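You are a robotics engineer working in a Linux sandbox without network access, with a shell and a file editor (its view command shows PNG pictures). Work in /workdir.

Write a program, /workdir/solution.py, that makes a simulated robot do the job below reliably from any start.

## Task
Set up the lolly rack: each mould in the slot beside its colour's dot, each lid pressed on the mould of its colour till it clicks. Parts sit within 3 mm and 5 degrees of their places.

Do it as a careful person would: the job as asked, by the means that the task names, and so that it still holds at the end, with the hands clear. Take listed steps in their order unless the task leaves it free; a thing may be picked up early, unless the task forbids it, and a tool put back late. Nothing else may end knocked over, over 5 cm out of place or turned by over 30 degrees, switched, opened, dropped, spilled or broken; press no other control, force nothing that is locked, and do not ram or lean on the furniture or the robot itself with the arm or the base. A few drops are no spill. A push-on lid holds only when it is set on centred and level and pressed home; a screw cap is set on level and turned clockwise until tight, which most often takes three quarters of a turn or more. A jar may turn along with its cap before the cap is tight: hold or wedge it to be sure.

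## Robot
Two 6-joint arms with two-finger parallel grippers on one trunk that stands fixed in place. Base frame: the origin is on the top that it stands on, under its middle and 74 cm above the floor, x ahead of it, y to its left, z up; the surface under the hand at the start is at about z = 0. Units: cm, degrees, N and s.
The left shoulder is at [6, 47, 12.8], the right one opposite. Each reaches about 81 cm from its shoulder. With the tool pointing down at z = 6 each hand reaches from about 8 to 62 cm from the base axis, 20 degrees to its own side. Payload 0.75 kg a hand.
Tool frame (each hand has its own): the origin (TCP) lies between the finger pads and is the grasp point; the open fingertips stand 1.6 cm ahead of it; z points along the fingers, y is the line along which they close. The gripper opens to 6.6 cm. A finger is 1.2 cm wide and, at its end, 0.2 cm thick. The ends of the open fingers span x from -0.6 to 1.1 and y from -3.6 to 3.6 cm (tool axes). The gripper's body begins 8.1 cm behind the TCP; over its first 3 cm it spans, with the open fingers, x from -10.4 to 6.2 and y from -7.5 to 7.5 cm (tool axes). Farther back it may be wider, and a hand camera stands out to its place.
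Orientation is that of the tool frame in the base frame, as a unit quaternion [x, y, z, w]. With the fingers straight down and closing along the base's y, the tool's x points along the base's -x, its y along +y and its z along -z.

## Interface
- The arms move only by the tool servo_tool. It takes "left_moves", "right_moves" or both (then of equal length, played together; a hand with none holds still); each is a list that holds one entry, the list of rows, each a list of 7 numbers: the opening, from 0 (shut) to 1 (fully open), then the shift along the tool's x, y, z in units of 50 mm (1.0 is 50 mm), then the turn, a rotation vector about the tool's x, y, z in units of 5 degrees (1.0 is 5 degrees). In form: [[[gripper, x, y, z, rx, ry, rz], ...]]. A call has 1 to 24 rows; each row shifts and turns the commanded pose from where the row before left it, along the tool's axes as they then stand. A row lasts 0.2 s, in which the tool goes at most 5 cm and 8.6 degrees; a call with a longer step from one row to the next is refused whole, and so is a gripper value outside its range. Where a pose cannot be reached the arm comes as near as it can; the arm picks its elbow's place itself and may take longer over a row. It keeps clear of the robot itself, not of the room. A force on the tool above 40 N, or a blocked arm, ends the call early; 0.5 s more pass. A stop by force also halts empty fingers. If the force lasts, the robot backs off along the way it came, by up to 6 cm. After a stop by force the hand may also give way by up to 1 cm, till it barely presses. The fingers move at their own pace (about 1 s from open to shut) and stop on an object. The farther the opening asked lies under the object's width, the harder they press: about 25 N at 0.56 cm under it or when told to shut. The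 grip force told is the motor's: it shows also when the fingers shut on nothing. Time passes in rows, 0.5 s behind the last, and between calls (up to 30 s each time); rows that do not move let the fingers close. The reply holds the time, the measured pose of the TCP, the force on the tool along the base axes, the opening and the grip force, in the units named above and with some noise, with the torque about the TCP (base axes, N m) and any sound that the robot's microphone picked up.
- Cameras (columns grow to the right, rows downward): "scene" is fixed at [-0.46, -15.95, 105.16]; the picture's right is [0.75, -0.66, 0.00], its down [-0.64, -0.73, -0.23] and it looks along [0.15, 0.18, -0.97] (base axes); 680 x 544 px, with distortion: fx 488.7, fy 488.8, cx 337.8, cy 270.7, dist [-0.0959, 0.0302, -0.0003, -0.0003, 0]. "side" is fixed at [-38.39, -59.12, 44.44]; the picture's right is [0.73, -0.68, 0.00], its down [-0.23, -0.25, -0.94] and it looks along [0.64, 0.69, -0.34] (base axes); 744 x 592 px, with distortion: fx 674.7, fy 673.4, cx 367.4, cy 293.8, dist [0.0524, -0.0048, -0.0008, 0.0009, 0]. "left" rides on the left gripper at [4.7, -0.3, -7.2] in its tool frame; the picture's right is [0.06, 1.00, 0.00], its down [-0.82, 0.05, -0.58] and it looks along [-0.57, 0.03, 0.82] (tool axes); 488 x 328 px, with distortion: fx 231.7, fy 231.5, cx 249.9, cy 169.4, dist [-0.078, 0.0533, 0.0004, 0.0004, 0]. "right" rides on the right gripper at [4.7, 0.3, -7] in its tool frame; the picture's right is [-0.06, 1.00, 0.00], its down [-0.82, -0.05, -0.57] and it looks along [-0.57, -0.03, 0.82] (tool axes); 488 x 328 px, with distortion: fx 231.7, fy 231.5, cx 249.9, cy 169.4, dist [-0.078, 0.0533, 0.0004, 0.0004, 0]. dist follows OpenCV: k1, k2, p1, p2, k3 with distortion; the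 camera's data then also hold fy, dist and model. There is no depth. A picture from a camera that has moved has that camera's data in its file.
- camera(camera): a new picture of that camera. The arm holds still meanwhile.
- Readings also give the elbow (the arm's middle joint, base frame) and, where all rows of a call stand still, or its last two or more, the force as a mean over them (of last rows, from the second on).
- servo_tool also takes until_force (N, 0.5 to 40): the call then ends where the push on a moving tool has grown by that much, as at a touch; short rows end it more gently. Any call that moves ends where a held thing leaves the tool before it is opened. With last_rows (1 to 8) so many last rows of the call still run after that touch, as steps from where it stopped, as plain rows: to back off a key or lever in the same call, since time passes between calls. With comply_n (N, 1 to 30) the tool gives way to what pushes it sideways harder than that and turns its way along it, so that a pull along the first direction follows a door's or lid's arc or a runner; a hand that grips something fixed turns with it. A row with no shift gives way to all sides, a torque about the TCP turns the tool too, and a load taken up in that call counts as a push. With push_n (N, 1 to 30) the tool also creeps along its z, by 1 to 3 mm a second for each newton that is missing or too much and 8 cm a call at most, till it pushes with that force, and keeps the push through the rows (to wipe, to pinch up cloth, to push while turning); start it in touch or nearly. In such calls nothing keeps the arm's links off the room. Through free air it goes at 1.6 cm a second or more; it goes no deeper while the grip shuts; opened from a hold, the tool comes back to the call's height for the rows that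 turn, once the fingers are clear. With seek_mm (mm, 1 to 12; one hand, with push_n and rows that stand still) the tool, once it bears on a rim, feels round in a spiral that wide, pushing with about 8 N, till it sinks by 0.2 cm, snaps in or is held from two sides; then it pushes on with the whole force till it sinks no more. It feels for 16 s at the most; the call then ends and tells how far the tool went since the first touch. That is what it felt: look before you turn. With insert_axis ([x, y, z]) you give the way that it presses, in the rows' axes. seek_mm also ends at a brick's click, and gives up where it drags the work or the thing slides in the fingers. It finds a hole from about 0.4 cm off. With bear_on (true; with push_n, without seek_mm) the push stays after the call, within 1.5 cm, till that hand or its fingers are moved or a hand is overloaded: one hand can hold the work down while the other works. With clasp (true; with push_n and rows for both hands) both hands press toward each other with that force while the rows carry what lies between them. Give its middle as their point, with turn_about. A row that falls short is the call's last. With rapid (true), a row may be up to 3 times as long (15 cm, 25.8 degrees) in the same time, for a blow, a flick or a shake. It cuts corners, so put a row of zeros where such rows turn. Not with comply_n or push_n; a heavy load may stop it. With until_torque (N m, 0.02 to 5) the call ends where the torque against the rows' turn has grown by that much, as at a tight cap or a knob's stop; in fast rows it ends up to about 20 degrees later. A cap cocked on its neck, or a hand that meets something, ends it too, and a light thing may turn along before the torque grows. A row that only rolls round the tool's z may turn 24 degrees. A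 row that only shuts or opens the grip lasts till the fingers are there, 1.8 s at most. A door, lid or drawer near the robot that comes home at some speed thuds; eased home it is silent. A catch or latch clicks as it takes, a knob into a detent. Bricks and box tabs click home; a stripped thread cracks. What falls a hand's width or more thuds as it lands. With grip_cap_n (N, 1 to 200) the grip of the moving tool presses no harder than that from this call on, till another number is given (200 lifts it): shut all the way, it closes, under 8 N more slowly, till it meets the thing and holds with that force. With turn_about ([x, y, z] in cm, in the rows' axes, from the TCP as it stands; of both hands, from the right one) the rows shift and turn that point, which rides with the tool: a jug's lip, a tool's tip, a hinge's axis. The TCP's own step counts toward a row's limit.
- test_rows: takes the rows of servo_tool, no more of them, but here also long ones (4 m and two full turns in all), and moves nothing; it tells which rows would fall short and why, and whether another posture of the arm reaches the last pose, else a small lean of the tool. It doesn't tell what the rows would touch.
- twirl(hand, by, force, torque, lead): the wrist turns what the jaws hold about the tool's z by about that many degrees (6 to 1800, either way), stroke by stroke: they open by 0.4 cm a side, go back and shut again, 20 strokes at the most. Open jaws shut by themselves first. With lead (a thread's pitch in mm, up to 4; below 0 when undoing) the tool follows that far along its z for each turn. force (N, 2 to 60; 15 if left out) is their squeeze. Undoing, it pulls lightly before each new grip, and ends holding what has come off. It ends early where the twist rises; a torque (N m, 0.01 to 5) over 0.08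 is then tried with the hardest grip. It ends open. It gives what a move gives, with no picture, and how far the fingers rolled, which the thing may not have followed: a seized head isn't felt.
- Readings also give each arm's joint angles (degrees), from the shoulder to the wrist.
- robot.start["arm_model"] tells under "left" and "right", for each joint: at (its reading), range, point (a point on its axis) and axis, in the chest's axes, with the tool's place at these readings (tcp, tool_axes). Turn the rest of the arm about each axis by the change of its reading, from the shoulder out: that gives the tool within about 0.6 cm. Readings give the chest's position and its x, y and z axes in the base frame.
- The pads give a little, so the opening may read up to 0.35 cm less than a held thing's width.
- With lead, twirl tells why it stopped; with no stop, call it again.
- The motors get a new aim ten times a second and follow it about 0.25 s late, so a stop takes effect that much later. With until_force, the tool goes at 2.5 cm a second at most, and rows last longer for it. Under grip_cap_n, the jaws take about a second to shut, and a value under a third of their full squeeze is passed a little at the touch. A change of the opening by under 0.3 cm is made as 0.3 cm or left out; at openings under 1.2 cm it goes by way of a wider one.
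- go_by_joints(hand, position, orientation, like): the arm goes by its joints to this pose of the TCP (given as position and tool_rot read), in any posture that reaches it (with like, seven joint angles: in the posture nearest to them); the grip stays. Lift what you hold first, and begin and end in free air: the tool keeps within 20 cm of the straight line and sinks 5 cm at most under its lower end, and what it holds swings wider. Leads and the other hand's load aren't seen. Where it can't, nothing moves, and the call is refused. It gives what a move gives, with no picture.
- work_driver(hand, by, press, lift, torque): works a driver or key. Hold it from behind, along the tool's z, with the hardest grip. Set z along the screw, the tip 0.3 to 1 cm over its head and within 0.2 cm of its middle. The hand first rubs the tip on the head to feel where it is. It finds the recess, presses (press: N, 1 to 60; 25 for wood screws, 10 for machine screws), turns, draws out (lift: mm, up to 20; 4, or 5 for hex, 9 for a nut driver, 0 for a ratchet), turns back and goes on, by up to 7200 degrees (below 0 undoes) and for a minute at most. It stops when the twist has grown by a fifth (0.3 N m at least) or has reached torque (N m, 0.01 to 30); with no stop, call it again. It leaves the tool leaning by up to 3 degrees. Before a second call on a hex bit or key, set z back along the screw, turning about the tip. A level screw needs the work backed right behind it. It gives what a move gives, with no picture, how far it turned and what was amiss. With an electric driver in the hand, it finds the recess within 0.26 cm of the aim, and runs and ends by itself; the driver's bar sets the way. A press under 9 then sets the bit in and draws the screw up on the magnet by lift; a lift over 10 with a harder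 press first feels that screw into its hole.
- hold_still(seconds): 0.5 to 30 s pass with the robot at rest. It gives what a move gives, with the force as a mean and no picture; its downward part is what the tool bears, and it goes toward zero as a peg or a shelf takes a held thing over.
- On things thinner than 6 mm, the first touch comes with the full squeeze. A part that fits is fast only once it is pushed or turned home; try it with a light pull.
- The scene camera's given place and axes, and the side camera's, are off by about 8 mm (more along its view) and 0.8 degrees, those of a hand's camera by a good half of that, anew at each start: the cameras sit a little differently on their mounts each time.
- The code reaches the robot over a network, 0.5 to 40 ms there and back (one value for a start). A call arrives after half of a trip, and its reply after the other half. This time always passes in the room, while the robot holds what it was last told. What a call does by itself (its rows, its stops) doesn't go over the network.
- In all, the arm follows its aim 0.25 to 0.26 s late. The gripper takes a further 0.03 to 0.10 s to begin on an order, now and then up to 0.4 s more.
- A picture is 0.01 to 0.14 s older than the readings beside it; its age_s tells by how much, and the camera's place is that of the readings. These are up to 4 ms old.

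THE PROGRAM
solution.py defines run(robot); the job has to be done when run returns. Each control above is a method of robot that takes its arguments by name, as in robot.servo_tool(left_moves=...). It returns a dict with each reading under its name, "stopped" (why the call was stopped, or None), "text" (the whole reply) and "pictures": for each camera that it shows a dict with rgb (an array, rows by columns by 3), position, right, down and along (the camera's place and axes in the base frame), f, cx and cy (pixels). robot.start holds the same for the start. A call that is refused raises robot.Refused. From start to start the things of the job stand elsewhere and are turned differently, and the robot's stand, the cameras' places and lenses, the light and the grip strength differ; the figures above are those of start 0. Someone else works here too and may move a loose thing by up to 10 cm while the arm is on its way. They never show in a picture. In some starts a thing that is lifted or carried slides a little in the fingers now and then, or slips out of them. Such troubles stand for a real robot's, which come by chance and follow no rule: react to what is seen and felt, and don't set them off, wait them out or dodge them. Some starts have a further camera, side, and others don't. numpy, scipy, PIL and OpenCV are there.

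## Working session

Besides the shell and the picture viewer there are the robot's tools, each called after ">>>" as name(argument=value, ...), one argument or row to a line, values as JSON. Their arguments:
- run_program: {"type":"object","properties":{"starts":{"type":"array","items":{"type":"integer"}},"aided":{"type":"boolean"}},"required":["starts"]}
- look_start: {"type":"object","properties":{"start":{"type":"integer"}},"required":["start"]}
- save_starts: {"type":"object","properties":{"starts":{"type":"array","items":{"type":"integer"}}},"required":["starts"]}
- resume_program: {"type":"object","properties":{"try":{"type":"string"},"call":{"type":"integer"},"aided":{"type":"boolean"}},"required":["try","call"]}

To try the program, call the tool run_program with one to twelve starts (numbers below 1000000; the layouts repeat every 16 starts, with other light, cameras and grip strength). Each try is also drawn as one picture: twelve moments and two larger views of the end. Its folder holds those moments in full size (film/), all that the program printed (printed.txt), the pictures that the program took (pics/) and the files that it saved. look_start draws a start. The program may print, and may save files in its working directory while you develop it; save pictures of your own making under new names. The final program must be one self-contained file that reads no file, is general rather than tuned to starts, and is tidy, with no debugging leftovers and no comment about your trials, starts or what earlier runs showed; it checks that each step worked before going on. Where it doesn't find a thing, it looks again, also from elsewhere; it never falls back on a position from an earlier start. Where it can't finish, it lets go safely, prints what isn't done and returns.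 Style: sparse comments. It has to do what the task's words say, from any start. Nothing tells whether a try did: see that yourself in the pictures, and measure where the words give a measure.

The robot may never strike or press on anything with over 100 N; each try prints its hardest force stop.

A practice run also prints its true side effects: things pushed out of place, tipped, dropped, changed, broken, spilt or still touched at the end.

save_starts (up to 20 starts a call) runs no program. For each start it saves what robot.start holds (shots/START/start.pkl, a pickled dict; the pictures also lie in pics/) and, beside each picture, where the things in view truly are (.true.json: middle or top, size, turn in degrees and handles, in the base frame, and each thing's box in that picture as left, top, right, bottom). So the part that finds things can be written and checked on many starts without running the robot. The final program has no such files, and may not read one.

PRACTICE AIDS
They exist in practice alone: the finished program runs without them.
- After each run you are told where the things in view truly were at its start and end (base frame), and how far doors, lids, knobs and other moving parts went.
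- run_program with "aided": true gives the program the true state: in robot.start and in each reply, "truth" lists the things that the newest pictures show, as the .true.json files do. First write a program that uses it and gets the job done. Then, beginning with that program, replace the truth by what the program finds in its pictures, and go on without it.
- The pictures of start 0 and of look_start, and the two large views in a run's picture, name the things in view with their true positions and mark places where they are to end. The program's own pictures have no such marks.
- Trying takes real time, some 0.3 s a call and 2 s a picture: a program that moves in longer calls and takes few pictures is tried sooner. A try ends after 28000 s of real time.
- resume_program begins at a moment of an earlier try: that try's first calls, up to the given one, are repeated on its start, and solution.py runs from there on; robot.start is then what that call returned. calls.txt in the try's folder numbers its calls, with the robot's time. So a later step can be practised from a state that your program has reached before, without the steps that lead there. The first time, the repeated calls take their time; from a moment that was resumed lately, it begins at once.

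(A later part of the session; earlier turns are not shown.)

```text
truly, at the start (base frame, cm): lolly rack middle [24.1, -10.9, 4.1], turned 175.0 degrees; red mould middle [35.4, 28.2, 4.4], turned -172.0 degrees; yellow mould middle [26.5, 9.2, 4.4], turned 36.0 degrees; green mould middle [15.3, 9.2, 4.4], turned 180.0 degrees; blue mould middle [36.9, 17.0, 4.4], turned -89.0 degrees; red lid middle [38.9, -28.8, 1.8], turned 26.0 degrees; yellow lid middle [26.6, -46.5, 6.6], turned -168.0 degrees; green lid middle [55.2, -42.9, 1.8], turned -25.0 degrees; blue lid middle [33.2, -39.3, 6.7], turned 52.0 degrees; lid holder middle [39.5, -43.6, 3.4], turned -86.0 degrees
truly, at the end (base frame, cm): lolly rack middle [24.0, -10.8, 4.1], turned 175.0 degrees; red mould middle [28.7, -8.1, 5.0], turned 175.0 degrees; yellow mould middle [19.7, -7.4, 5.0], turned 175.0 degrees; green mould middle [28.2, -14.2, 5.0], turned 175.0 degrees; blue mould middle [19.2, -13.4, 5.0], turned -5.0 degrees; red lid middle [28.7, -8.1, 8.9], turned -5.0 degrees; yellow lid middle [19.7, -7.4, 8.9], turned 174.0 degrees; green lid middle [28.2, -14.2, 8.9], turned -5.0 degrees; blue lid middle [19.2, -13.4, 8.9], turned -6.0 degrees; lid holder middle [39.5, -43.7, 3.4], turned -86.0 degrees
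s]    see green lid q 0.86 [ 0.02 -0.07  0.05 -0.28  0.28  0.74] 
[575 896s]    shut 1.09
[578 899s]    held green lid q 0.81 w 1.09 change [-0.04  0.14 -0.15  1.38 -3.51 -0.32] vs Hy0 [-0.03 -0.1  -0.22  1.47 -2.68 -0.21] true [17.9, 17.1, 17.4] yaw 34.0 tilt 54
[579 903s] plan green lid fit
[581 907s]    rack right True share 1.00 n 59 moved [-0.02  0.03  0.07  0.02 -0.05  0.13]
[581 907s]    held green lid q 0.90 w 1.09 change [ 0.    0.02  0.03 -1.03  0.01  0.03] vs Hy0 [-0.03 -0.08 -0.2   0.43 -2.67 -0.15] true [28.4, -14.2, 21.2] yaw -6.0 tilt 3
[583 910s]    rack right True share 0.98 n 48 moved [-0.07  0.04  0.02  0.01 -0.19  0.03]
[583 910s]    held green lid q 0.93 w 1.09 change [ 0.01  0.   -0.03 -0.16  0.01 -0.06] vs Hy0 [-0.01 -0.08 -0.23  0.28 -2.66 -0.21] true [28.1, -14.2, 15.8] yaw -5.0 tilt 3
[584 912s]    down z 17.6 F [-1.1 -2.1 -0.4] off [-0.07 -0.16  0.03  0.04  0.   -0.21]
[585 914s]    down z 16.7 F [-0.4 -0.7 -0.7] off [-0.07 -0.15 -0.04  0.04 -0.02  0.04]
[586 916s]    down z 13.7 F [1.3 2.  0.4] off [ 0.06 -0.09  0.06  0.08  0.12  0.07]
[587 916s]    rack right True share 1.00 n 39 moved [ 0.02  0.02  0.01  0.   -0.02  0.03]
[587 916s]    held green lid q 0.90 w 1.09 change [-0.01  0.    0.01 -0.1   0.01 -0.23] vs Hy0 [-0.02 -0.08 -0.22  0.17 -2.66 -0.44] true [28.1, -14.2, 10.2] yaw -5.0 tilt 3
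[588 918s]    down z 12.5 F [0.7 1.8 3.5] off [ 0.07  0.    0.09  0.07 -0.05 -0.17]
[589 919s]    lean 5 F [1.07 2.05 4.06] off [ 0.07  0.    0.    0.07 -0.05 -0.17] h 0.39
[590 920s]    lean 9 F [2.17 2.77 4.36] off [ 0.04 -0.02 -0.05  0.07 -0.05 -0.17] h 0.34
[591 922s]    lean 13 F [1.09 1.83 6.59] off [ 0.04 -0.03 -0.02  0.07 -0.05 -0.18] h 0.32
[592 923s]    lean 17 F [ 1.05  1.67 10.61] off [ 0.04 -0.03  0.    0.07 -0.05 -0.18] h 0.32
[593 924s]    lean 21 F [ 1.17  2.09 14.17] off [ 0.03 -0.04 -0.02  0.07 -0.05 -0.18] h 0.30
[594 926s]     heard: snap
[594 926s]    lean 25 F [ 1.41  3.53 14.18] off [ 0.02 -0.03 -0.12  0.29 -0.17 -0.09] h 0.18
[595 927s]    lean 0 F [-0.13  1.09  4.57] off [-0.    0.01  0.   -0.    0.    0.  ] h 0.18
[598 930s]    rack right True share 1.00 n 63 moved [ 0.05 -0.    0.01 -0.08 -0.01  0.08]
[598 930s]    see green lid q 0.76 [-0.05 -0.01  0.12 -0.08  0.01 -0.04] true [28.2, -14.2, 8.9] yaw -5.0 tilt 0
The green lid is in place.
[602 936s]    rack scene True share 0.94 n 127 moved [-0.05  0.02  0.02  0.02 -0.03 -0.01]
[602 936s] survey  
The rack is set up.
[602 936s] END real 1000s cpu 76s setbacks 4

start 30: the program ran to its end; ended at 760 s after 496 calls; force stops 0; side effects: none; picture: runs/016_start30/film.png
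truly, at the start (base frame, cm): lolly rack middle [24.7, -15.4, 4.1], turned -178.0 degrees; red mould middle [43.2, 23.7, 4.4], turned 91.0 degrees; yellow mould middle [42.4, 6.5, 4.4], turned -157.0 degrees; green mould middle [15.4, 18.9, 4.4], turned 7.0 degrees; blue mould middle [17.1, 34.7, 4.4], turned -155.0 degrees; red lid middle [37.1, -37.0, 1.8], turned 45.0 degrees; yellow lid middle [19.3, -29.5, 1.8], turned -133.0 degrees; green lid middle [46.9, -37.8, 1.8], turned 88.0 degrees; blue lid middle [29.3, -48.7, 6.7], turned 151.0 degrees; lid holder middle [34.7, -45.1, 3.4], turned -99.0 degrees
truly, at the end (base frame, cm): lolly rack middle [24.7, -15.2, 4.1], turned -178.0 degrees; red mould middle [29.0, -12.0, 5.0], turned 2.0 degrees; yellow mould middle [20.1, -12.5, 5.0], turned -177.0 degrees; green mould middle [29.3, -18.0, 5.0], turned 2.0 degrees; blue mould middle [20.4, -18.4, 5.0], turned -178.0 degrees; red lid middle [29.0, -12.0, 8.9], turned 2.0 degrees; yellow lid middle [20.1, -12.5, 8.9], turned 3.0 degrees; green lid middle [29.3, -18.0, 8.9], turned -178.0 degrees; blue lid middle [20.4, -18.4, 8.9], turned -178.0 degrees; lid holder middle [34.7, -45.1, 3.4], turned -99.0 degrees
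466 714s]    see red lid q 0.80 [-0.03 -0.04  0.    0.5   0.04  0.12] 
[467 715s]    shut 1.89
[470 718s]    held red lid q 0.74 w 1.66 change [ 0.01  0.07  0.01  0.28 -0.01 -0.32] vs Hx36 [ 0.06 -0.07  0.06  0.4  -0.07 -0.61] true [32.4, 3.0, 17.1] yaw 147.0 tilt 86
[472 724s] plan red lid fit
[474 730s]    rack left True share 0.92 n 79 moved [-0.07  0.03  0.03 -0.2  -0.36  0.16]
[474 730s]    held red lid q 0.69 w 1.66 change [-0.02 -0.    0.05 -0.77  0.02 -0.47] vs Hx36 [ 0.04 -0.07  0.11 -0.37 -0.05 -1.08] true [29.3, -12.0, 19.1] yaw 2.0 tilt 1
[476 732s]    rack left True share 0.75 n 41 moved [-0.03  0.16 -0.03 -0.18 -0.27 -0.18]
[476 732s]    held red lid q 0.74 w 1.85 change [ 0.01  0.   -0.02  0.47  0.01  0.75] vs Hx36 [ 0.05 -0.07  0.08  0.1  -0.04 -0.33] true [29.0, -12.0, 15.6] yaw 1.0 tilt 1
[477 734s]    down z 18.0 F [0.3 0.2 0.3] off [ 0.07 -0.   -0.04 -0.11 -0.33 -0.13]
[478 736s]    down z 17.1 F [ 0.4  0.  -0.6] off [-0.07 -0.03  0.07 -0.14  0.2  -0.03]
[479 738s]    down z 14.1 F [ 0.7 -1.  -0.5] off [ 0.02 -0.03  0.2  -0.04  0.12 -0.06]
[480 738s]    rack left True share 0.66 n 73 moved [-0.03  0.06  0.06 -0.44 -0.7  -0.22]
[480 738s]    held red lid q 0.65 w 1.89 change [-0.02  0.    0.02 -0.39  0.01 -0.03] vs Hx36 [ 0.03 -0.06  0.1  -0.29 -0.03 -0.36] true [29.1, -12.0, 10.5] yaw 2.0 tilt 1
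[481 740s]    down z 13.0 F [-0.6  0.1 -1. ] off [-0.05 -0.05 -0.01  0.01  0.03 -0.13]
[482 741s]    lean 5 F [-0.15 -0.39  0.11] off [-0.09  0.03 -0.15  0.19  0.16 -0.25] h 0.14
[483 743s]    lean 9 F [ 1.9  -4.31  6.58] off [-0.1   0.04 -0.11  0.26  0.29 -0.12] h 0.03
[484 744s]    lean 13 F [ 0.75 -1.4   8.8 ] off [-0.09  0.04 -0.01  0.09  0.26 -0.2 ] h 0.02
[485 745s]    lean 17 F [ 1.38 -3.22 12.66] off [-0.09  0.05 -0.01  0.11  0.34  0.03] h 0.01
[486 747s]    lean 21 F [ 2.8  -7.   15.73] off [-0.1   0.06 -0.01  0.01  0.03 -0.12] h 0.00
[487 748s]     heard: snap
[487 748s]    lean 25 F [ 3.62 -8.71 16.22] off [-0.1   0.08 -0.01  0.01  0.18 -0.17] h -0.01
[488 749s]    lean 0 F [ 0.6  -1.65 -0.12] off [-0.04 -0.02 -0.04  0.   -0.05 -0.15] h -0.05
[491 752s]    rack left True share 0.78 n 68 moved [-0.03 -0.02 -0.07 -0.13 -0.25 -0.55]
[491 752s]    see red lid q 0.70 [ 0.   -0.   -0.03  1.81 -0.21 -0.27] true [29.0, -12.0, 8.9] yaw 2.0 tilt 0
The red lid is in place.
[496 760s]    rack scene True share 0.97 n 143 moved [ 0.05  0.08  0.01 -0.01 -0.01  0.69]
[496 760s] survey  
The rack is set up.
[496 760s] END real 807s cpu 65s setbacks 0

start 16: the program ran to its end; ended at 708 s after 457 calls; force stops 0; side effects: none; picture: runs/016_start16/film.png
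truly, at the start (base frame, cm): lolly rack middle [30.2, 3.4, 4.1], turned 112.0 degrees; red mould middle [35.2, 36.5, 4.4], turned 84.0 degrees; yellow mould middle [35.4, 25.1, 4.4], turned 31.0 degrees; green mould middle [25.0, 25.8, 4.4], turned -119.0 degrees; blue mould middle [20.7, 36.1, 4.4], turned 38.0 degrees; red lid middle [37.4, -32.8, 6.8], turned -81.0 degrees; yellow lid middle [19.3, -28.9, 1.8], turned -50.0 degrees; green lid middle [41.5, -20.7, 1.8], turned 96.0 degrees; blue lid middle [30.6, -22.6, 1.8], turned -57.0 degrees; lid holder middle [34.4, -33.3, 3.4], turned -81.0 degrees; leaflet middle [61.1, -0.1, 13.3], turned -94.0 degrees
truly, at the end (base frame, cm): lolly rack middle [30.1, 3.4, 4.1], turned 111.0 degrees; red mould middle [34.6, 0.4, 5.0], turned 111.0 degrees; yellow mould middle [31.3, 8.6, 5.0], turned -68.0 degrees; green mould middle [28.9, -1.9, 5.0], turned -69.0 degrees; blue mould middle [25.6, 6.5, 5.0], turned -68.0 degrees; red lid middle [34.6, 0.4, 8.9], turned -69.0 degrees; yellow lid middle [31.3, 8.6, 8.9], turned 111.0 degrees; green lid middle [28.9, -1.9, 8.9], turned 112.0 degrees; blue lid middle [25.6, 6.5, 8.9], turned 112.0 degrees; lid holder middle [34.4, -33.3, 3.4], turned -81.0 degrees
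] true [23.9, -52.0, 28.5] yaw -91.0 tilt 18
[429 670s]    rack right True share 1.00 n 69 moved [ 0.07 -0.04 -0.03  0.03  0.31 -0.14]
[429 670s]    held red lid q 0.76 w 1.89 change [ 0.04 -0.    0.45  0.19 -0.02 -0.06] vs Hx21 [-0.21 -0.09  0.31 -0.45 -2.81 -0.17] true [34.6, 0.5, 20.3] yaw -68.0 tilt 2
[431 673s]    rack right True share 1.00 n 79 moved [-0.02  0.04  0.07 -0.39  0.15 -0.2 ]
[431 673s]    held red lid q 0.77 w 1.89 change [-0.03  0.    0.04 -0.23 -0.02 -0.1 ] vs Hx21 [-0.24 -0.09  0.34 -0.69 -2.83 -0.27] true [34.3, 0.2, 15.9] yaw -69.0 tilt 2
[432 675s]    down z 18.2 F [-1.6 -2.5 -2.4] off [-0.   -0.07 -0.52 -0.38  0.31 -0.24]
[433 676s]    down z 17.3 F [-0.7 -2.6 -1.5] off [ 0.04  0.03 -0.24 -0.05  0.24  0.03]
[434 679s]    down z 14.3 F [-1.2 -1.9 -1.6] off [ 0.08  0.03  0.13 -0.03  0.05  0.05]
[435 679s]    rack right True share 0.84 n 64 moved [-0.02 -0.01  0.03  0.21  0.11  0.09]
[435 679s]    held red lid q 0.65 w 1.89 change [-0.05  0.   -0.   -0.05 -0.02 -0.04] vs Hx21 [-0.28 -0.09  0.34 -0.73 -2.85 -0.3 ] true [34.5, 0.3, 10.6] yaw -69.0 tilt 2
[442 688s]    settle 7 calls [0.18 0.09 0.5 ] -> [-0.01 -0.01  0.02 -0.31  0.47  0.02]
[443 688s]    rack right False share 0.76 n 62 moved [ 0.61 -0.17 -0.6   0.49  0.31 -0.11]
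[443 688s]    held red lid q 0.60 w 1.89 change [-0.08  0.01  0.05 -0.11 -0.02 -0.17] vs Hx21 [-0.36 -0.08  0.39 -0.85 -2.87 -0.47] true [34.3, 0.2, 10.1] yaw -69.0 tilt 1
[444 691s]    down z 13.0 F [-1.3 -2.9 -1.1] off [-0.06  0.04  0.13  0.07 -0.08 -0.01]
[445 692s]    lean 5 F [-0.6  -1.63 -0.24] off [-0.07 -0.04 -0.07 -0.22  0.21  0.08] h 0.33
[446 694s]    lean 9 F [1.91 2.37 2.06] off [ 0.   -0.03 -0.08 -0.09  0.12  0.09] h 0.25
[447 695s]    lean 13 F [3.14 3.89 3.37] off [ 0.07 -0.03 -0.15 -0.05 -0.1   0.07] h 0.10
[448 696s]    lean 17 F [2.   2.42 8.89] off [ 0.08 -0.06 -0.07  0.07  0.05 -0.15] h 0.03
[449 698s]     heard: snap
[449 698s]    lean 21 F [ 3.04  4.74 12.32] off [ 0.13 -0.03 -0.1   0.16  0.18 -0.13] h -0.07
[450 699s]    lean 0 F [0.44 0.6  0.79] off [ 0.06  0.07  0.08  0.38 -0.18  0.06] h 0.01
[453 702s]    rack right True share 0.69 n 86 moved [-0.05 -0.04  0.02  0.13  0.01 -0.05]
[453 702s]    see red lid q 0.76 [ 0.02  0.05  0.02 -0.16  0.77 -0.06] true [34.6, 0.4, 8.9] yaw -69.0 tilt 0
The red lid is in place.
[457 708s]    rack scene True share 0.99 n 169 moved [-0.04  0.    0.   -0.01  0.04  0.09]
[457 708s] survey  
The rack is set up.
[457 708s] END real 788s cpu 60s setbacks 0
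```

```bash
cd /workdir; wc -l src/*.py; ls dev runs | head -100; cat src/plan.py
```

```text
  190 src/arm.py
   72 src/calib.py
  307 src/find.py
  166 src/geo.py
  380 src/job.py
   85 src/kin.py
  224 src/plan.py
  121 src/shapes.py
  261 src/vision.py
   82 src/world.py
 1888 total
dev:
__pycache__
a.png
b.png
col.py
dv.py
ed.py
ex.py
f1.py
f2.py
fi1.py
fr1.py
gr1.py
harness.py
ih1.py
ih10.py
ih11.py
ih12.py
ih13.py
ih14.py
ih15.py
ih2.py
ih3.py
ih4.py
ih5.py
ih6.py
ih7.py
ih8.py
ih9.py
j1.py
j2.py
k1.py
mont.py
pl1.py
pl2.py
q.sh
r.sh
replay.py
rk1.py
rk2.py
rk3.py
scene0.png
scene1.png
scene2.png
scene3.png
se1.py
sh1.py
sh2.py
simple.py
tk.py
truth.py
w1.py
z1.py

runs:
002_start3
003_start11
004_start3
005_start3
007_start11
008_start3
009_start3
010_start3
011_start3
012_start3
013_start3
014_start0
014_start3
015_start1
015_start10
015_start14
015_start5
015_start6
015_start8
016_start12
016_start13
016_start15
016_start16
016_start2
016_start21
016_start22
016_start24
016_start30
016_start4
016_start7
016_start9
from world import *

LEVERS = np.radians([55, 60, 45, 20, 28, 12])  # about how far the hand goes for a degree of each joint
HOVER = {MOULD: MOULD_HEIGHT - COLLAR + 1.4, LID: STICK_END + 1.2}
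HANDOVER, SET_DOWN = 3.0, 3.2


class Planner:
    """Finds free paths, places to look from, and the grasps and changes of grasp that bring a part home."""

    def __init__(self, world):
        self.world = world
        self.random = np.random.default_rng(1)
        air = pose(Rotation.random(5000, 2).as_matrix(), self.random.uniform((16, -24, 17), (42, 24, 30), (5000, 3)))
        spots = np.array([flat(*v) for v in self.random.uniform((12, -36, 0), (46, 36, 360), (2500, 3))])
        flips = np.tile([np.eye(4), HALF_TURN], (len(spots) // 2, 1, 1))
        self.places = {(shape, in_air): air if in_air else spots @ RESTS[shape][0][0] @ flips
                       for shape in (MOULD, LID) for in_air in (0, 1)}
        self.tables = {}

    def route(self, arm, goal, margin, without=()):
        """Postures that lead to the goal and keep the margin, but near an end that has less; or None."""
        world, kin = self.world, arm.kin
        free = world.gauge(arm, world.hand_boxes(arm), world.boxes(without, [world.arms[OTHER[arm.hand]]]), margin + 0.5)
        ends = np.array([arm.q, goal])
        tools, spare, room = kin.forward(ends), free(ends), min(3, kin.room(ends).min() - 0.5)

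        def fine(qs):
            far, turned = gap(kin.forward(qs)[:, None], tools)
            needed = np.minimum(margin, (spare - 0.2 + 0.3 * np.maximum(far + turned / 6 - 4, 0)).min(1))
            return (free(qs) >= needed) & (kin.room(qs) > room)

        middle = line(*tools, 2)[0]
        near = [backed(T, d) for T in tools for d in (4, 9)] + [shifted(T, d * Z) for T in (*tools, middle) for d in (3, 6, 10, 16)]
        scattered = ends[0] + self.random.uniform(-0.1, 1.1, (150, 6)) * (ends[1] - ends[0]) \
            + self.random.normal(0, 1, (150, 6)) * (14, 14, 16, 20, 20, 20) - (0, 10, 0, 0, 0, 0)
        nodes = np.clip(np.vstack([kin.joints(np.array(near)), scattered]), kin.limits[:, 0] + 7, kin.limits[:, 1] - 7)
        nodes = np.vstack([ends, nodes[fine(nodes)][:70]])
        length = np.abs(nodes[:, None] - nodes) @ LEVERS
        heap, paths = [(0.0, 0.0, 0, ())], {}
        for _ in range(300):
            while heap and heap[0][2] in paths:
                heapq.heappop(heap)
            if not heap:
                break
            _, cost, node, before = heapq.heappop(heap)
            if before and not fine(np.linspace(nodes[before[-1]], nodes[node], 2 + int(length[before[-1], node] / 2))).all():
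                continue
            paths[node] = before + (node,)
            if node == 1:
                return [nodes[i] for i in paths[1][1:]]
            for after, step in enumerate(length[node] + 8):
                heapq.heappush(heap, (cost + step + 1.3 * length[after, 1], cost + step, after, paths[node]))
        return None

    def sights(self, arm, target, distance, axes, margin, angle=21.0):
        """Of tool poses with these axes, those from which the camera sees the target clearly, and their strains."""
        spot = self.world.calibration.mount(arm.hand)[:3, 3] + distance * turn(Y, -angle)[:, 2]
        poses = pose(axes, target - axes @ spot)
        strain = arm.kin.strain(poses)
        around = self.world.boxes(arms=[self.world.arms[OTHER[arm.hand]]])
        ok = np.isfinite(strain)
        if ok.any():
            ok[ok] = self.world.gauge(arm, gripper(WIDEST), around, margin + 0.5)(arm.kin.joints(poses[ok])) >= margin
        return poses[ok], strain[ok]

    def vantage(self, arm, part, distance, like, margin):
        """A tool pose, turned little from the given one, for a look at a thing."""
        turns = unit(self.random.normal(size=(160, 3))) * np.radians(np.linspace(0, 75, 160))[:, None]
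        poses, strain = self.sights(arm, part.middle, distance, Rotation.from_rotvec(turns).as_matrix() @ like[:3, :3], margin)
        if not len(poses):
            return None
        eyes = (poses @ self.world.calibration.mount(arm.hand))[:, :3, 3]
        around, points = self.world.boxes([part], [self.world.arms[OTHER[arm.hand]]]), apply(part.T, part.shape.points[::5])
        blocked = np.array([hidden(eye, points, around).mean() for eye in eyes])
        return poses[np.argmin(gap(poses, like)[1] / 8 + strain + 8 * blocked)]

    def effort(self, arm, poses):
        """The strain of going straight through tool poses that lie along the first axis."""
        jump = np.abs(np.diff(arm.kin.joints(poses), axis=0)).max((0, -1))
        return np.where(jump < 45, arm.kin.strain(poses).mean(0) + ramp(poses[0, ..., 2, 2], -0.6, 0.4) ** 2 * 2, np.inf)

    def squeeze(self, arm, hand, poses, around, least=0.12):
        """A cost for tight places along tool poses, infinite for too tight ones."""
        spare = self.world.gauge(arm, hand, around, 1.5)(arm.kin.joints(poses)).min()
        return 2.5 * ramp(spare, 1.2, 0) ** 2 if spare > least else math.inf

    def sunk(self, part):
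        """How deep the part reaches into the rack, the holder or a mould."""
        sockets = [t for t in self.world.things() if t is not part and (t.shape in (RACK, HOLDER) or (t.shape is MOULD and t.home))]
        tops = [t.T[2, 3] for t in sockets if clearance(part.boxes, t.boxes) < (0.5 if part.T[2, 2] > 0.8 else -0.5)]
        return max(tops, default=-math.inf) - apply(part.T, part.shape.vertices)[:, 2].min()

    def lift_needed(self, part):
        return max(2.5, self.sunk(part) + 1)

    def pick_cost(self, arm, part, grasp, around, lift):
        """The cost of picking a part up, and by how much to lean the grasp about a lying stick for that."""
        options = [(math.inf, 0)]
        for roll in (0, -13, 13, -25, 25) if part.shape is LID and not grasp.head and abs(part.T[2, 2]) < 0.6 else (0,):
            way = part.T @ flat(0, 0, roll) @ grasp.way_in
            if way[0, 2, 2] > -0.4 or min(options)[0] < abs(roll) / 12:
                continue
            up = np.array([shifted(way[0], d * lift * Z) for d in (0.5, 1)])
            cost = self.effort(arm, np.vstack([way[::-1], up])) + 0.8 * (between(way[0, :3, 2], -Z) / 45) ** 2
            if cost < math.inf:
                cost += self.squeeze(arm, gripper(grasp.opening), way, around)
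            if cost < math.inf:
                options.append((cost + abs(roll) / 12 + 0.3 * self.squeeze(arm, gripper(grasp.width), up, around), roll))
        return min(options)

    def fit_cost(self, arm, part, grasp):
        """The cost of bringing a part home from this grasp, and whether to give it a half turn for that."""
        held = part.arm is arm and arm.grasp is grasp
        tool, top = (inv(arm.grip), HOVER[part.shape] - (2 if part.shape is LID else 0.8)) if held else (grasp.T, HOVER[part.shape])
        tilt = between(tool[:3, 2], -Z)
        if not grasp.head or tilt > 52:
            return math.inf, False
        options = []
        for flipped in (False, True):
            T = self.world.seat(part.colour) @ (HALF_TURN if flipped else np.eye(4)) @ tool
            way = np.array([shifted(T, d * Z) for d in (0.6 if part.shape is MOULD else 0.1, top - 1, top)])
            cost = self.effort(arm, way) + (tilt / 22) ** 2 + grasp.across * (0.5 if part.shape is LID else 1.0)
            if cost < math.inf:
                cost += self.squeeze(arm, gripper(grasp.opening), way, self.world.boxes([part, self.world.twin(part)]))
            options.append((cost, flipped))
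        return min(options)

    def spare_places(self, arm):
        """Tool poses in which the held part can be left on a free patch of the table, the gentlest first."""
        world, hand = self.world, self.world.hand_boxes(arm)
        T = np.array([pointing((x, y, 0), *angles) for x, y, *angles in
                      self.random.uniform((12, -48, -180, -55, -55), (46, 48, 180, 55, 55), (3000, 5))])
        T[:, 2, 3] = 0.15 - bottom(placed(T, hand))
        part = T @ arm.grip
        fall = np.min([between(part[:, 2, :3], sign * rest[2, :3]) for rest, _, _ in RESTS[arm.part.shape] for sign in (1, -1)], 0) / 8 \
            if arm.part.shape is MOULD else part[:, 2, 3]
        cost = self.effort(arm, np.array([T, shifted(T, 8 * Z)])) + fall
        T = T[np.argsort(cost)[:min(200, np.isfinite(cost).sum())]]
        return T[world.gauge(arm, hand, world.boxes(arms=[world.arms[OTHER[arm.hand]]])[1:], 6)(arm.kin.joints(T)) > 5]

    def holds(self, shape):
        return [(arm, grasp) for arm in self.world.arms.values() for grasp in GRASPS[shape]]

    def reach(self, arm, shape, grasp, in_air):
        """The effort of taking or leaving a part with this grasp at each of the places for a change of grasp."""
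        T = self.places[shape, in_air] @ grasp.T
        cost = T[:, 2, 3] / 30 if in_air else np.where(T[:, 2, 2] < -0.6, 2 + 2 * T[:, 2, 2], np.inf)
        if not in_air and clearance(placed(T[:2], gripper(grasp.opening)), TABLE).max() < 0.15:
            cost += np.inf
        ok = np.isfinite(cost) & (norm(T[:, :3, 3] - arm.kin.hand * T[:, :3, 2] - arm.kin.shoulder) < arm.kin.upper + arm.kin.fore)
        cost[~ok] = np.inf
        cost[ok] += self.effort(arm, np.array([T[ok], backed(T[ok], 9) if in_air else shifted(T[ok], 9 * Z)]))
        return cost

    def changes(self, shape):
        """For changes of grasp by way of the table and from hand to hand: each hold's efforts at the places,
        and the least cost between any two holds where nothing is in the way."""
        if shape not in self.tables:
            holds, grasps = self.holds(shape), GRASPS[shape]
            efforts = [np.array([self.reach(arm, shape, g, in_air) for arm, g in holds], np.float32) for in_air in (False, True)]
            least = np.array([[(E[:, row < np.inf] + row[row < np.inf]).min(1, initial=np.inf) for row in E] for E in efforts])
            apart = np.zeros((len(grasps), len(grasps)), bool)
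            for i, g in enumerate(grasps):
                others = [j for j, h in enumerate(grasps) if h.head != g.head]
                apart[i, others] = clearance(np.array([grasps[j].sweep for j in others]), g.sweep[0], 1.2).min(1) > 1.0
            least[1][np.kron(1 - np.eye(2), apart & apart.T) == 0] = np.inf
            self.tables[shape] = efforts, least
        return self.tables[shape]

    def change(self, part, first, second, in_air):
        """The cost and the part's pose for a change from one hold to another, with all that stands about."""
        world, shape = self.world, part.shape
        (giver, held), (taker, grasp) = (self.holds(shape)[i] for i in (first, second))
        costs = self.changes(shape)[0][in_air][[first, second]].sum(0)
        order = np.argsort(costs)[:80]
        order = order[np.isfinite(costs[order])]
        places, around = self.places[shape, in_air][order], world.boxes([part])
        ok = clearance(placed(places, shape.boxes), around[1:], 6) >= 5
        for arm, g in ((giver, held), (taker, grasp)):
            if ok.any():
                T = places[ok] @ g.T
                q = arm.kin.joints(np.array([T, backed(T, 9 if in_air else 4)]))
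                ok[ok] = (world.gauge(arm, gripper(g.opening), around[0 if in_air else 1:])(q).min(0) >= 3) \
                    & (clearance(placed(T, gripper(g.opening)), TABLE) > 0.15)
        for i in np.flatnonzero(ok)[:5]:
            giving = world.arm_boxes(giver, giver.kin.joints(places[i] @ held.T), gripper(held.opening))
            taking = taker.kin.joints(np.array([backed(places[i] @ grasp.T, d) for d in (0, 9)]))
            if not in_air or world.gauge(taker, gripper(grasp.opening), giving)(taking).min() > 0.9:
                return costs[order[i]], places[i]
        return math.inf, None

    def plan(self, part, taker=None):
        """The cheapest steps that bring the part home, each as (kind, arm, grasp, detail); or None."""
        holds = self.holds(part.shape)
        fits = [self.fit_cost(arm, part, g) for arm, g in holds]
        if part.arm:
            picks = [(0 if hold == (part.arm, part.arm.grasp) else math.inf, 0) for hold in holds]
        else:
            around, lift = self.world.boxes([part]), self.lift_needed(part)
            picks = [self.pick_cost(arm, part, g, around, lift) if taker in (None, arm) else (math.inf, 0) for arm, g in holds]
        first, last = (np.array([cost for cost, _ in options]) for options in (picks, fits))
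        fees = np.array([SET_DOWN + 4 * (part.shape is LID), HANDOVER])
        costs, places = self.changes(part.shape)[1] + fees[:, None, None], {}
        for _ in range(400):
            edges, to_go = costs.min(0), last
            for _ in range(4):
                to_go = np.minimum(last, (edges + to_go).min(1))
            i = int(np.argmin(first + to_go))
            if first[i] + to_go[i] == math.inf:
                break
            steps = [] if part.arm else [("pick", *holds[i], picks[i][1])]
            while last[i] > to_go[i]:
                j = int(np.argmin(edges[i] + to_go))
                key = int(np.argmin(costs[:, i, j])), i, j
                if key not in places:
                    cost, places[key] = self.change(part, i, j, key[0])
                    costs[key] = cost + fees[key[0]]
                    break
                steps.append((("set down", "hand over")[key[0]], *holds[j], places[key]))
                i = j
            else:
                return steps + [("fit", *holds[i], fits[i][1])]
        return None
```

```bash
cd /workdir; cat src/job.py
```

```text
from find import *

MOST_SETBACKS = 10
AIMS = ((0, 0, 0), (0, 0, 0), (0, 0.15, 0), (0, -0.15, 0), (0.18, 0, 0), (-0.18, 0, 0))  # after so many misses


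class Job:
    def __init__(self, robot):
        self.world = World(robot)
        self.planner, self.finder = Planner(self.world), Finder(self.world)
        self.arms = list(self.world.arms.values())

    def go(self, arm, T, margin=3.0):
        goal = arm.kin.joints(arm.within_reach(T, 0 * X))
        if np.abs(goal - arm.q).max() < 2:
            return
        if arm.part and self.planner.sunk(arm.part) > 0:
            raise Trouble("what the %s hand holds is not clear" % arm.hand)
        for share in (1, 1, 0.6, 0.3):
            if path := self.planner.route(arm, goal, share * margin):
                return arm.follow(path)
        raise Trouble("the %s arm has no free way" % arm.hand)

    def park(self, *arms):
        for arm in arms:
            x, y, _ = arm.kin.shoulder
            self.go(arm, pointing((x + 19, y + math.copysign(5, y), 32), 0), 5)

    def other(self, arm):
        return self.world.arms[OTHER[arm.hand]]

    def calibrate(self, arm):
        """Looks at the rack from unlike postures."""
        world, random = self.world, self.planner.random
        self.park(self.other(arm))
        axes = np.array([pointing(0 * X, *angles)[:3, :3] for angles in random.uniform((-150, -25, -35), (150, 40, 35), (500, 3))])
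        visited, seen = [], 0
        for _ in range(10):
            poses, strain = self.planner.sights(arm, world.rack.T[:3, 3], random.uniform(23, 30), axes, 6 if seen else 9, 14)
            if not len(poses):
                continue
            postures = arm.kin.joints(poses)
            novelty = np.min([norm((postures - q) * (1, 1, 1, 1, 1, 0.5)) for q in visited], 0) if visited else 0
            best = np.argmax(novelty / 40 - strain - between(poses[:, :3, 2], -Z) / (60 if seen else 15))
            visited.append(postures[best])
            self.go(arm, poses[best], 6)
            view = self.finder.look(arm.hand)
            if self.finder.see_rack(view) or (len(visited) - seen > 1 and self.finder.find_rack(view)):
                seen += 1
                world.dots = world.dots or self.finder.read_dots(view, world.rack.T)
            if seen == 6:
                break
        if seen < 3:
            raise Trouble("the %s hand's camera does not find the rack" % arm.hand)
        arm.calibrated = True

    def scan(self, found, start):
        """Looks over the table with the hands' cameras, outward from a place, till found says yes to a view."""
        spots = sorted(itertools.product((10, 28, 46), (-48, -29, -10, 10, 29, 48), (3,)), key=lambda spot: norm(spot - start))
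        axes = np.array([pointing(0 * X, yaw, tilt)[:3, :3] for yaw in range(-150, 151, 30) for tilt in (0, 15, 30, 45)])
        for spot in map(np.array, spots):
            arm = self.world.arms["left" if spot[1] > 0 else "right"]
            self.park(self.other(arm))
            poses, strain = self.planner.sights(arm, spot, 33, axes, 6, 14)
            if len(poses) and not arm.part:
                self.go(arm, poses[np.argmin(strain + between(poses[:, :3, 2], -Z) / 15)], 5)
                if found(self.finder.look(arm.hand)):
                    return True
        return False

    def inspect(self, arm, part, like):
        """Finds a loose part and its neighbours with the hand's camera."""
        arm.set_jaws(WIDEST)
        quality = 0
        for distance, yaw in ((21, 0), (27, 50), (21, -50)):
            T = self.planner.vantage(arm, part, distance, pose(turn(Z, yaw)) @ like, 3.5)
            if T is None:
                continue
            self.go(arm, T)
            view, before = self.finder.look(arm.hand), part.middle
            quality = self.finder.locate(view, part)
            self.finder.refresh_around(view, part)
            if quality > 0.75 and norm(part.middle - before) < 4:
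                break
        if quality < SEEN:
            part.unseen += 1
            raise Trouble("it is not where it was")

    def take(self, arm, part, relative, grasp):
        """Closes in on a part under the camera's eye and shuts the fingers on it."""
        giver, T, within = part.arm, part.T, 2.0
        opening = min(WIDEST, grasp.opening + 1.2 * bool(giver))
        arm.set_jaws(opening)
        self.go(arm, backed(T @ relative, 7), 2.0)
        for distance, tolerance in ((7, 0.7), (2.6, 0.3 if giver else 0.18), (0, 0.3)):
            for attempt in range(4):
                if distance < 7 or attempt:
                    arm.straight(backed(T @ relative, distance))
                    arm.settle(backed(T @ relative, distance), 0.13, along=arm.T[:3, 2])
                view = self.finder.look(arm.hand)
                prior = spread(0.4, (2, 4, 2), giver.T[:3, :3]) if giver else spread(within / 2, (2, 2, 4))
                quality, seen = self.finder.follow(view, part, prior, within, [T])
                if quality < 0.45:
                    raise Trouble("it was lost from sight")
                part.T = T = line(T, seen, 2)[0] if attempt else seen
                within = 0.7
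                far, turned = gap(arm.T, backed(T @ relative, distance))
                if far < tolerance * (1 + attempt / 2) and turned < 2.5 + attempt + 2 * bool(giver):
                    break
            else:
                raise Trouble("the hand does not line up with it")
            if distance == 7 and not giver:
                self.finder.refresh_around(view, part)
                way = np.array([backed(T @ relative, d) for d in (0, 1.5, 3.5)])
                if clearance(placed(way, gripper(opening)), self.world.boxes([part])[1:]).min() < -0.2:
                    raise Trouble("something is in the fingers' way")
        grip = inv(arm.T) @ T @ relative @ inv(grasp.T)
        if not -0.5 < arm.set_jaws(0) - grasp.width < 0.3:
            arm.set_jaws(opening)
            raise Trouble("the fingers did not close on it as they should")
        arm.hold(part, grip)

    def check_grip(self, arm, view=None):
        if self.finder.see_held(view or self.finder.look(arm.hand), arm) < 0.4:
            raise Trouble("it cannot be made out in the fingers")

    def pick(self, part, arm, grasp, roll):
        self.park(self.other(arm))
        self.inspect(arm, part, part.T @ flat(0, 0, roll) @ grasp.T)
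        steps = self.planner.plan(part, arm)
        if not steps:
            raise Trouble("the %s hand cannot get at it" % arm.hand)
        _, _, grasp, roll = steps[0]
        lift = self.planner.lift_needed(part)
        self.take(arm, part, flat(0, 0, roll) @ grasp.T, grasp)
        self.raise_hand(arm, lift)
        self.check_grip(arm)

    def raise_hand(self, arm, least, wanted=11.0):
        """Lifts the hand by the least height, and on till all that it carries is at the wanted one, if it can."""
        lowest = bottom(placed(arm.T, self.world.hand_boxes(arm)))
        ends = shifted(arm.T, np.outer(np.linspace(max(least, wanted - lowest), least, 4), Z))
        arm.straight(next(iter(ends[arm.kin.strain(ends) < 4]), ends[-1]), 1.3)

    def release(self, arm):
        arm.set_jaws(arm.grasp.opening)
        self.world.things()
        arm.let_go()

    def hand_over(self, part, taker, grasp, place):
        giver = part.arm
        self.park(taker)
        self.go(giver, place @ inv(giver.grip))
        self.check_grip(giver)
        self.take(taker, part, grasp.T, grasp)
        self.release(giver)
        giver.straight(backed(giver.T, 7), 1.5)
        self.check_grip(taker)
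        self.park(giver)

    def leave(self, arm, T):
        """Brings the held part down to the table with the tool at T, lets go and draws back."""
        arm.straight(shifted(T, 0.8 * Z))
        arm.settle(shifted(T, 0.8 * Z), 0.15)
        arm.straight(shifted(T, -0.15 * Z), 0.3)
        self.release(arm)
        arm.straight(backed(arm.T, 3.5))
        self.raise_hand(arm, 2)

    def set_down(self, part, taker, grasp, place):
        arm = part.arm
        self.park(self.other(arm))
        self.go(arm, shifted(place, 6 * Z) @ inv(arm.grip))
        self.check_grip(arm)
        self.leave(arm, place @ inv(arm.grip))

    def put_aside(self, arm):
        try:
            for T in self.planner.spare_places(arm)[:1]:
                self.go(arm, shifted(T, 8 * Z))
                self.leave(arm, T)
        except Trouble as trouble:
            print("While putting a part aside: %s." % trouble)
            self.recover()

    def line_up(self, arm, seat, height, end, slack):
        """Holds the part that high over its seat, as seen by the hand's camera, with its end within the slack.
        Gives the pose that the part would have straight below."""
        for attempt in range(6):
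            view = self.finder.look(arm.hand)
            if not self.finder.see_rack(view, 12 if height > 3 else 30) and height > 3:
                self.world.rack.unseen += 1
                raise Trouble("the rack is not where it was")
            self.check_grip(arm, view)
            wanted, now = shifted(seat(), height * Z), arm.T @ arm.grip
            miss = apply(now, end) - apply(wanted, end)
            allowed = slack * (1 + 0.3 * attempt)
            if norm(miss[:, :2]).max() < allowed and abs(miss[:, 2].mean()) < 0.15 + 2 * allowed and gap(now, wanted)[1] < 1.5 + 8 * allowed:
                return shifted(now, (seat()[2, 3] - now[2, 3]) * Z)
            T, tip = wanted @ inv(arm.grip), apply(arm.grip, end.mean(0))
            if gap(now, wanted)[1] > 10 or norm(miss[:, :2]).max() > 1.5:
                if height < 3:
                    break
                arm.straight(shifted(T, Z), point=tip)
            if norm(apply(arm.T, tip) - apply(T, tip)) > 0.6:
                arm.straight(T, point=tip)
            arm.settle(T, slack / 2, tip)
        raise Trouble("it does not line up with its seat")

    def lower(self, arm, seat, *heights):
        """Goes down in steps; tells whether the hand kept up with all of them."""
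        for height in heights:
            T = shifted(seat, height * Z) @ inv(arm.grip)
            arm.straight(T, 0.5, arm.grip[:3, 3])
            if arm.T[2, 3] - T[2, 3] > 0.5:
                return False
        return True

    def hang_mould(self, arm, seat):
        entry = MOULD_HEIGHT - COLLAR
        below = self.line_up(arm, seat, entry + 0.55, ring(2, 1, -MOULD_HEIGHT), 0.1)
        last = max(0.15, self.world.rack.T[2, 3] + 0.15 - bottom(placed(seat() @ inv(arm.grip), arm.fingers)))
        return self.lower(arm, below, entry - 0.4, entry - 1.1) and self.lower(arm, seat(), 4.5, 2 + last / 2, last)

    def press_lid(self, arm, seat):
        """Sets the lid on and pushes it down ever harder till it clicks."""
        below = self.line_up(arm, seat, STICK_END + 1, ring(0.5, 0.15, -STICK_END), 0.35)
        if not (self.lower(arm, below, 5.4, 4.5) and self.lower(arm, seat(), PLUG + 0.9)):
            return False
        below, arm.heard = self.line_up(arm, seat, PLUG + 0.6, ring(2, 1, -PLUG), 0.14), ""
        try:
            self.lower(arm, below, 0.3)
            for newtons in range(5, 50, 4):
                height = (arm.T @ arm.grip)[2, 3] - below[2, 3]
                if arm.clicked or (newtons > 14 and height > 0.5) or (newtons > 20 and norm(arm.force) > 34):
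                    break
                arm.lean(shifted(below, min(height, 0.4) * Z) @ inv(arm.grip), arm.grip[:3, 3], newtons)
            arm.lean(arm.T, arm.grip[:3, 3], 0)
        except Trouble:
            if not arm.clicked:
                raise
        arm.part.clicked = arm.clicked
        return arm.clicked

    def fit(self, part, arm, grasp, flipped):
        world = self.world

        def seat():
            return world.seat(part.colour) @ pose(p=AIMS[part.misses % len(AIMS)]) @ (HALF_TURN if flipped else np.eye(4))

        self.park(self.other(arm))
        tallest = max([0] + [p.shape.vertices[:, 2].max() + COLLAR * (p.shape is part.shape is MOULD) for p in world.parts if p.home])
        while True:
            over = [shifted(seat(), (HOVER[part.shape] + 0.5 + share * tallest) * Z) @ inv(arm.grip) for share in (1, 0.5, 0)]
            self.go(arm, next((T for T in over if arm.kin.strain(T) < 2.5), over[-1]), 2.0)
            if (self.hang_mould if part.shape is MOULD else self.press_lid)(arm, seat):
                break
            part.misses += 1
            world.calibration.let_rack_drift(0.3)
            if part.misses % 3 == 0:
                raise Trouble("it does not go home")
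            self.raise_hand(arm, self.planner.lift_needed(part))
            self.park(arm)
            self.check_grip(arm)
        self.release(arm)
        part.home = True
        world.calibration.let_rack_drift(0.15)
        self.raise_hand(arm, 5.5)
        view = self.finder.look(arm.hand)
        if self.finder.see_rack(view) and self.finder.follow(view, part, spread(0.12, 0.5), 0)[0] < 0.3:
            part.home = False
            raise Trouble("it does not sit in its place")

    def draw_back(self, arm):
        if clearance(placed(arm.T, self.world.hand_boxes(arm)), self.world.boxes([arm.part], [self.other(arm)])) > 3:
            return
        if arm.part:
            self.raise_hand(arm, self.planner.lift_needed(arm.part))
        else:
            arm.straight(backed(arm.T, 5))

    def recover(self):
        """After a setback: sees what the hands still hold and draws them back. What will not come free is let go."""
        self.world.calibration.let_rack_drift(0.3)
        for arm in sorted(self.arms, key=lambda arm: arm.part is not None and arm.part.arm is arm):
            for again in (False, True):
                try:
                    if arm.part and (again or arm.part.arm is not arm or arm.width < max(0.03, arm.grasp.width - 0.6)):
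                        self.release(arm)
                    self.draw_back(arm)
                except Trouble as trouble:
                    print("While drawing back: %s." % trouble)
                if not arm.part or self.planner.sunk(arm.part) <= 0:
                    break
            arm.sync()

    def prepare(self):
        world = self.world
        self.park(*sorted(self.arms, key=lambda arm: arm.part is not None))
        for arm in self.arms:
            arm.sync()
            if arm.part:
                self.finder.see_held(self.finder.look(arm.hand), arm)
        self.finder.survey()
        if (world.rack.T is None or world.rack.unseen) and not self.scan(self.finder.find_rack, 28 * X):
            raise Trouble("the rack is nowhere to be seen")
        if not all(arm.calibrated for arm in self.arms):
            for arm in self.arms:
                if not arm.calibrated:
                    self.calibrate(arm)
            self.park(*self.arms)
            self.finder.survey()
        if not world.dots:
            raise Trouble("the rack's dots cannot be told apart")

    def bring_home(self, part):
        """Tells whether there was a way to try."""
        self.prepare()
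        if part.home:
            return True
        if not part.arm and (part.T is None or part.unseen > 1):
            last = self.world.holder if part.T is None and part.shape is LID else part
            start, part.T, part.unseen = 28 * X if last.T is None else last.middle, None, 0
            if not self.scan(lambda view: self.finder.locate(view, part) > SEEN, start):
                part.setbacks += 2
                raise Trouble("it is nowhere to be seen")
        actions = {"pick": self.pick, "hand over": self.hand_over, "set down": self.set_down, "fit": self.fit}
        taker = None
        for _ in range(10):
            steps = self.planner.plan(part, taker)
            if not steps:
                return False
            kind, taker, grasp, detail = steps[0]
            actions[kind](part, taker, grasp, detail)
            if part.home:
                return True
        raise Trouble("the changes of grasp lead nowhere")

    def attempt(self, part):
        """Tries to bring a part home; a part that makes no headway in the hand is put aside."""
        try:
            if self.bring_home(part):
                print("The %s is in place." % part)
                return True
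            print("There is no way to bring the %s home for now." % part)
            stuck = True
        except Trouble as trouble:
            print("Setback with the %s: %s." % (part, trouble))
            self.recover()
            stuck = part.setbacks % 3 == 2
        part.setbacks += 1
        if part.arm and (stuck or part.setbacks >= MOST_SETBACKS):
            self.put_aside(part.arm)
        return not stuck

    def run(self):
        world, waiting = self.world, []
        for arm in self.arms:
            arm.sync()
        for _ in range(100):
            todo = [p for p in world.parts if not p.home and (p.arm or p.setbacks < MOST_SETBACKS)
                    and (p.shape is MOULD or world.twin(p).home)]
            if todo:
                part = min(todo, key=lambda p: (not p.arm, p.shape is LID, waiting.count(p)))
                waiting = waiting if self.attempt(part) else waiting + [part]
                continue
            done = [p for p in world.parts if p.home]
            try:
                self.prepare()
            except Trouble as trouble:
                print("While checking the result: %s." % trouble)
                self.recover()
            if all(p.home for p in done):
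                break
        left = [str(p) for p in world.parts if not p.home]
        print("Not in place: %s." % ", ".join(left) if left else "The rack is set up.")


def run(robot):
    Job(robot).run()
```

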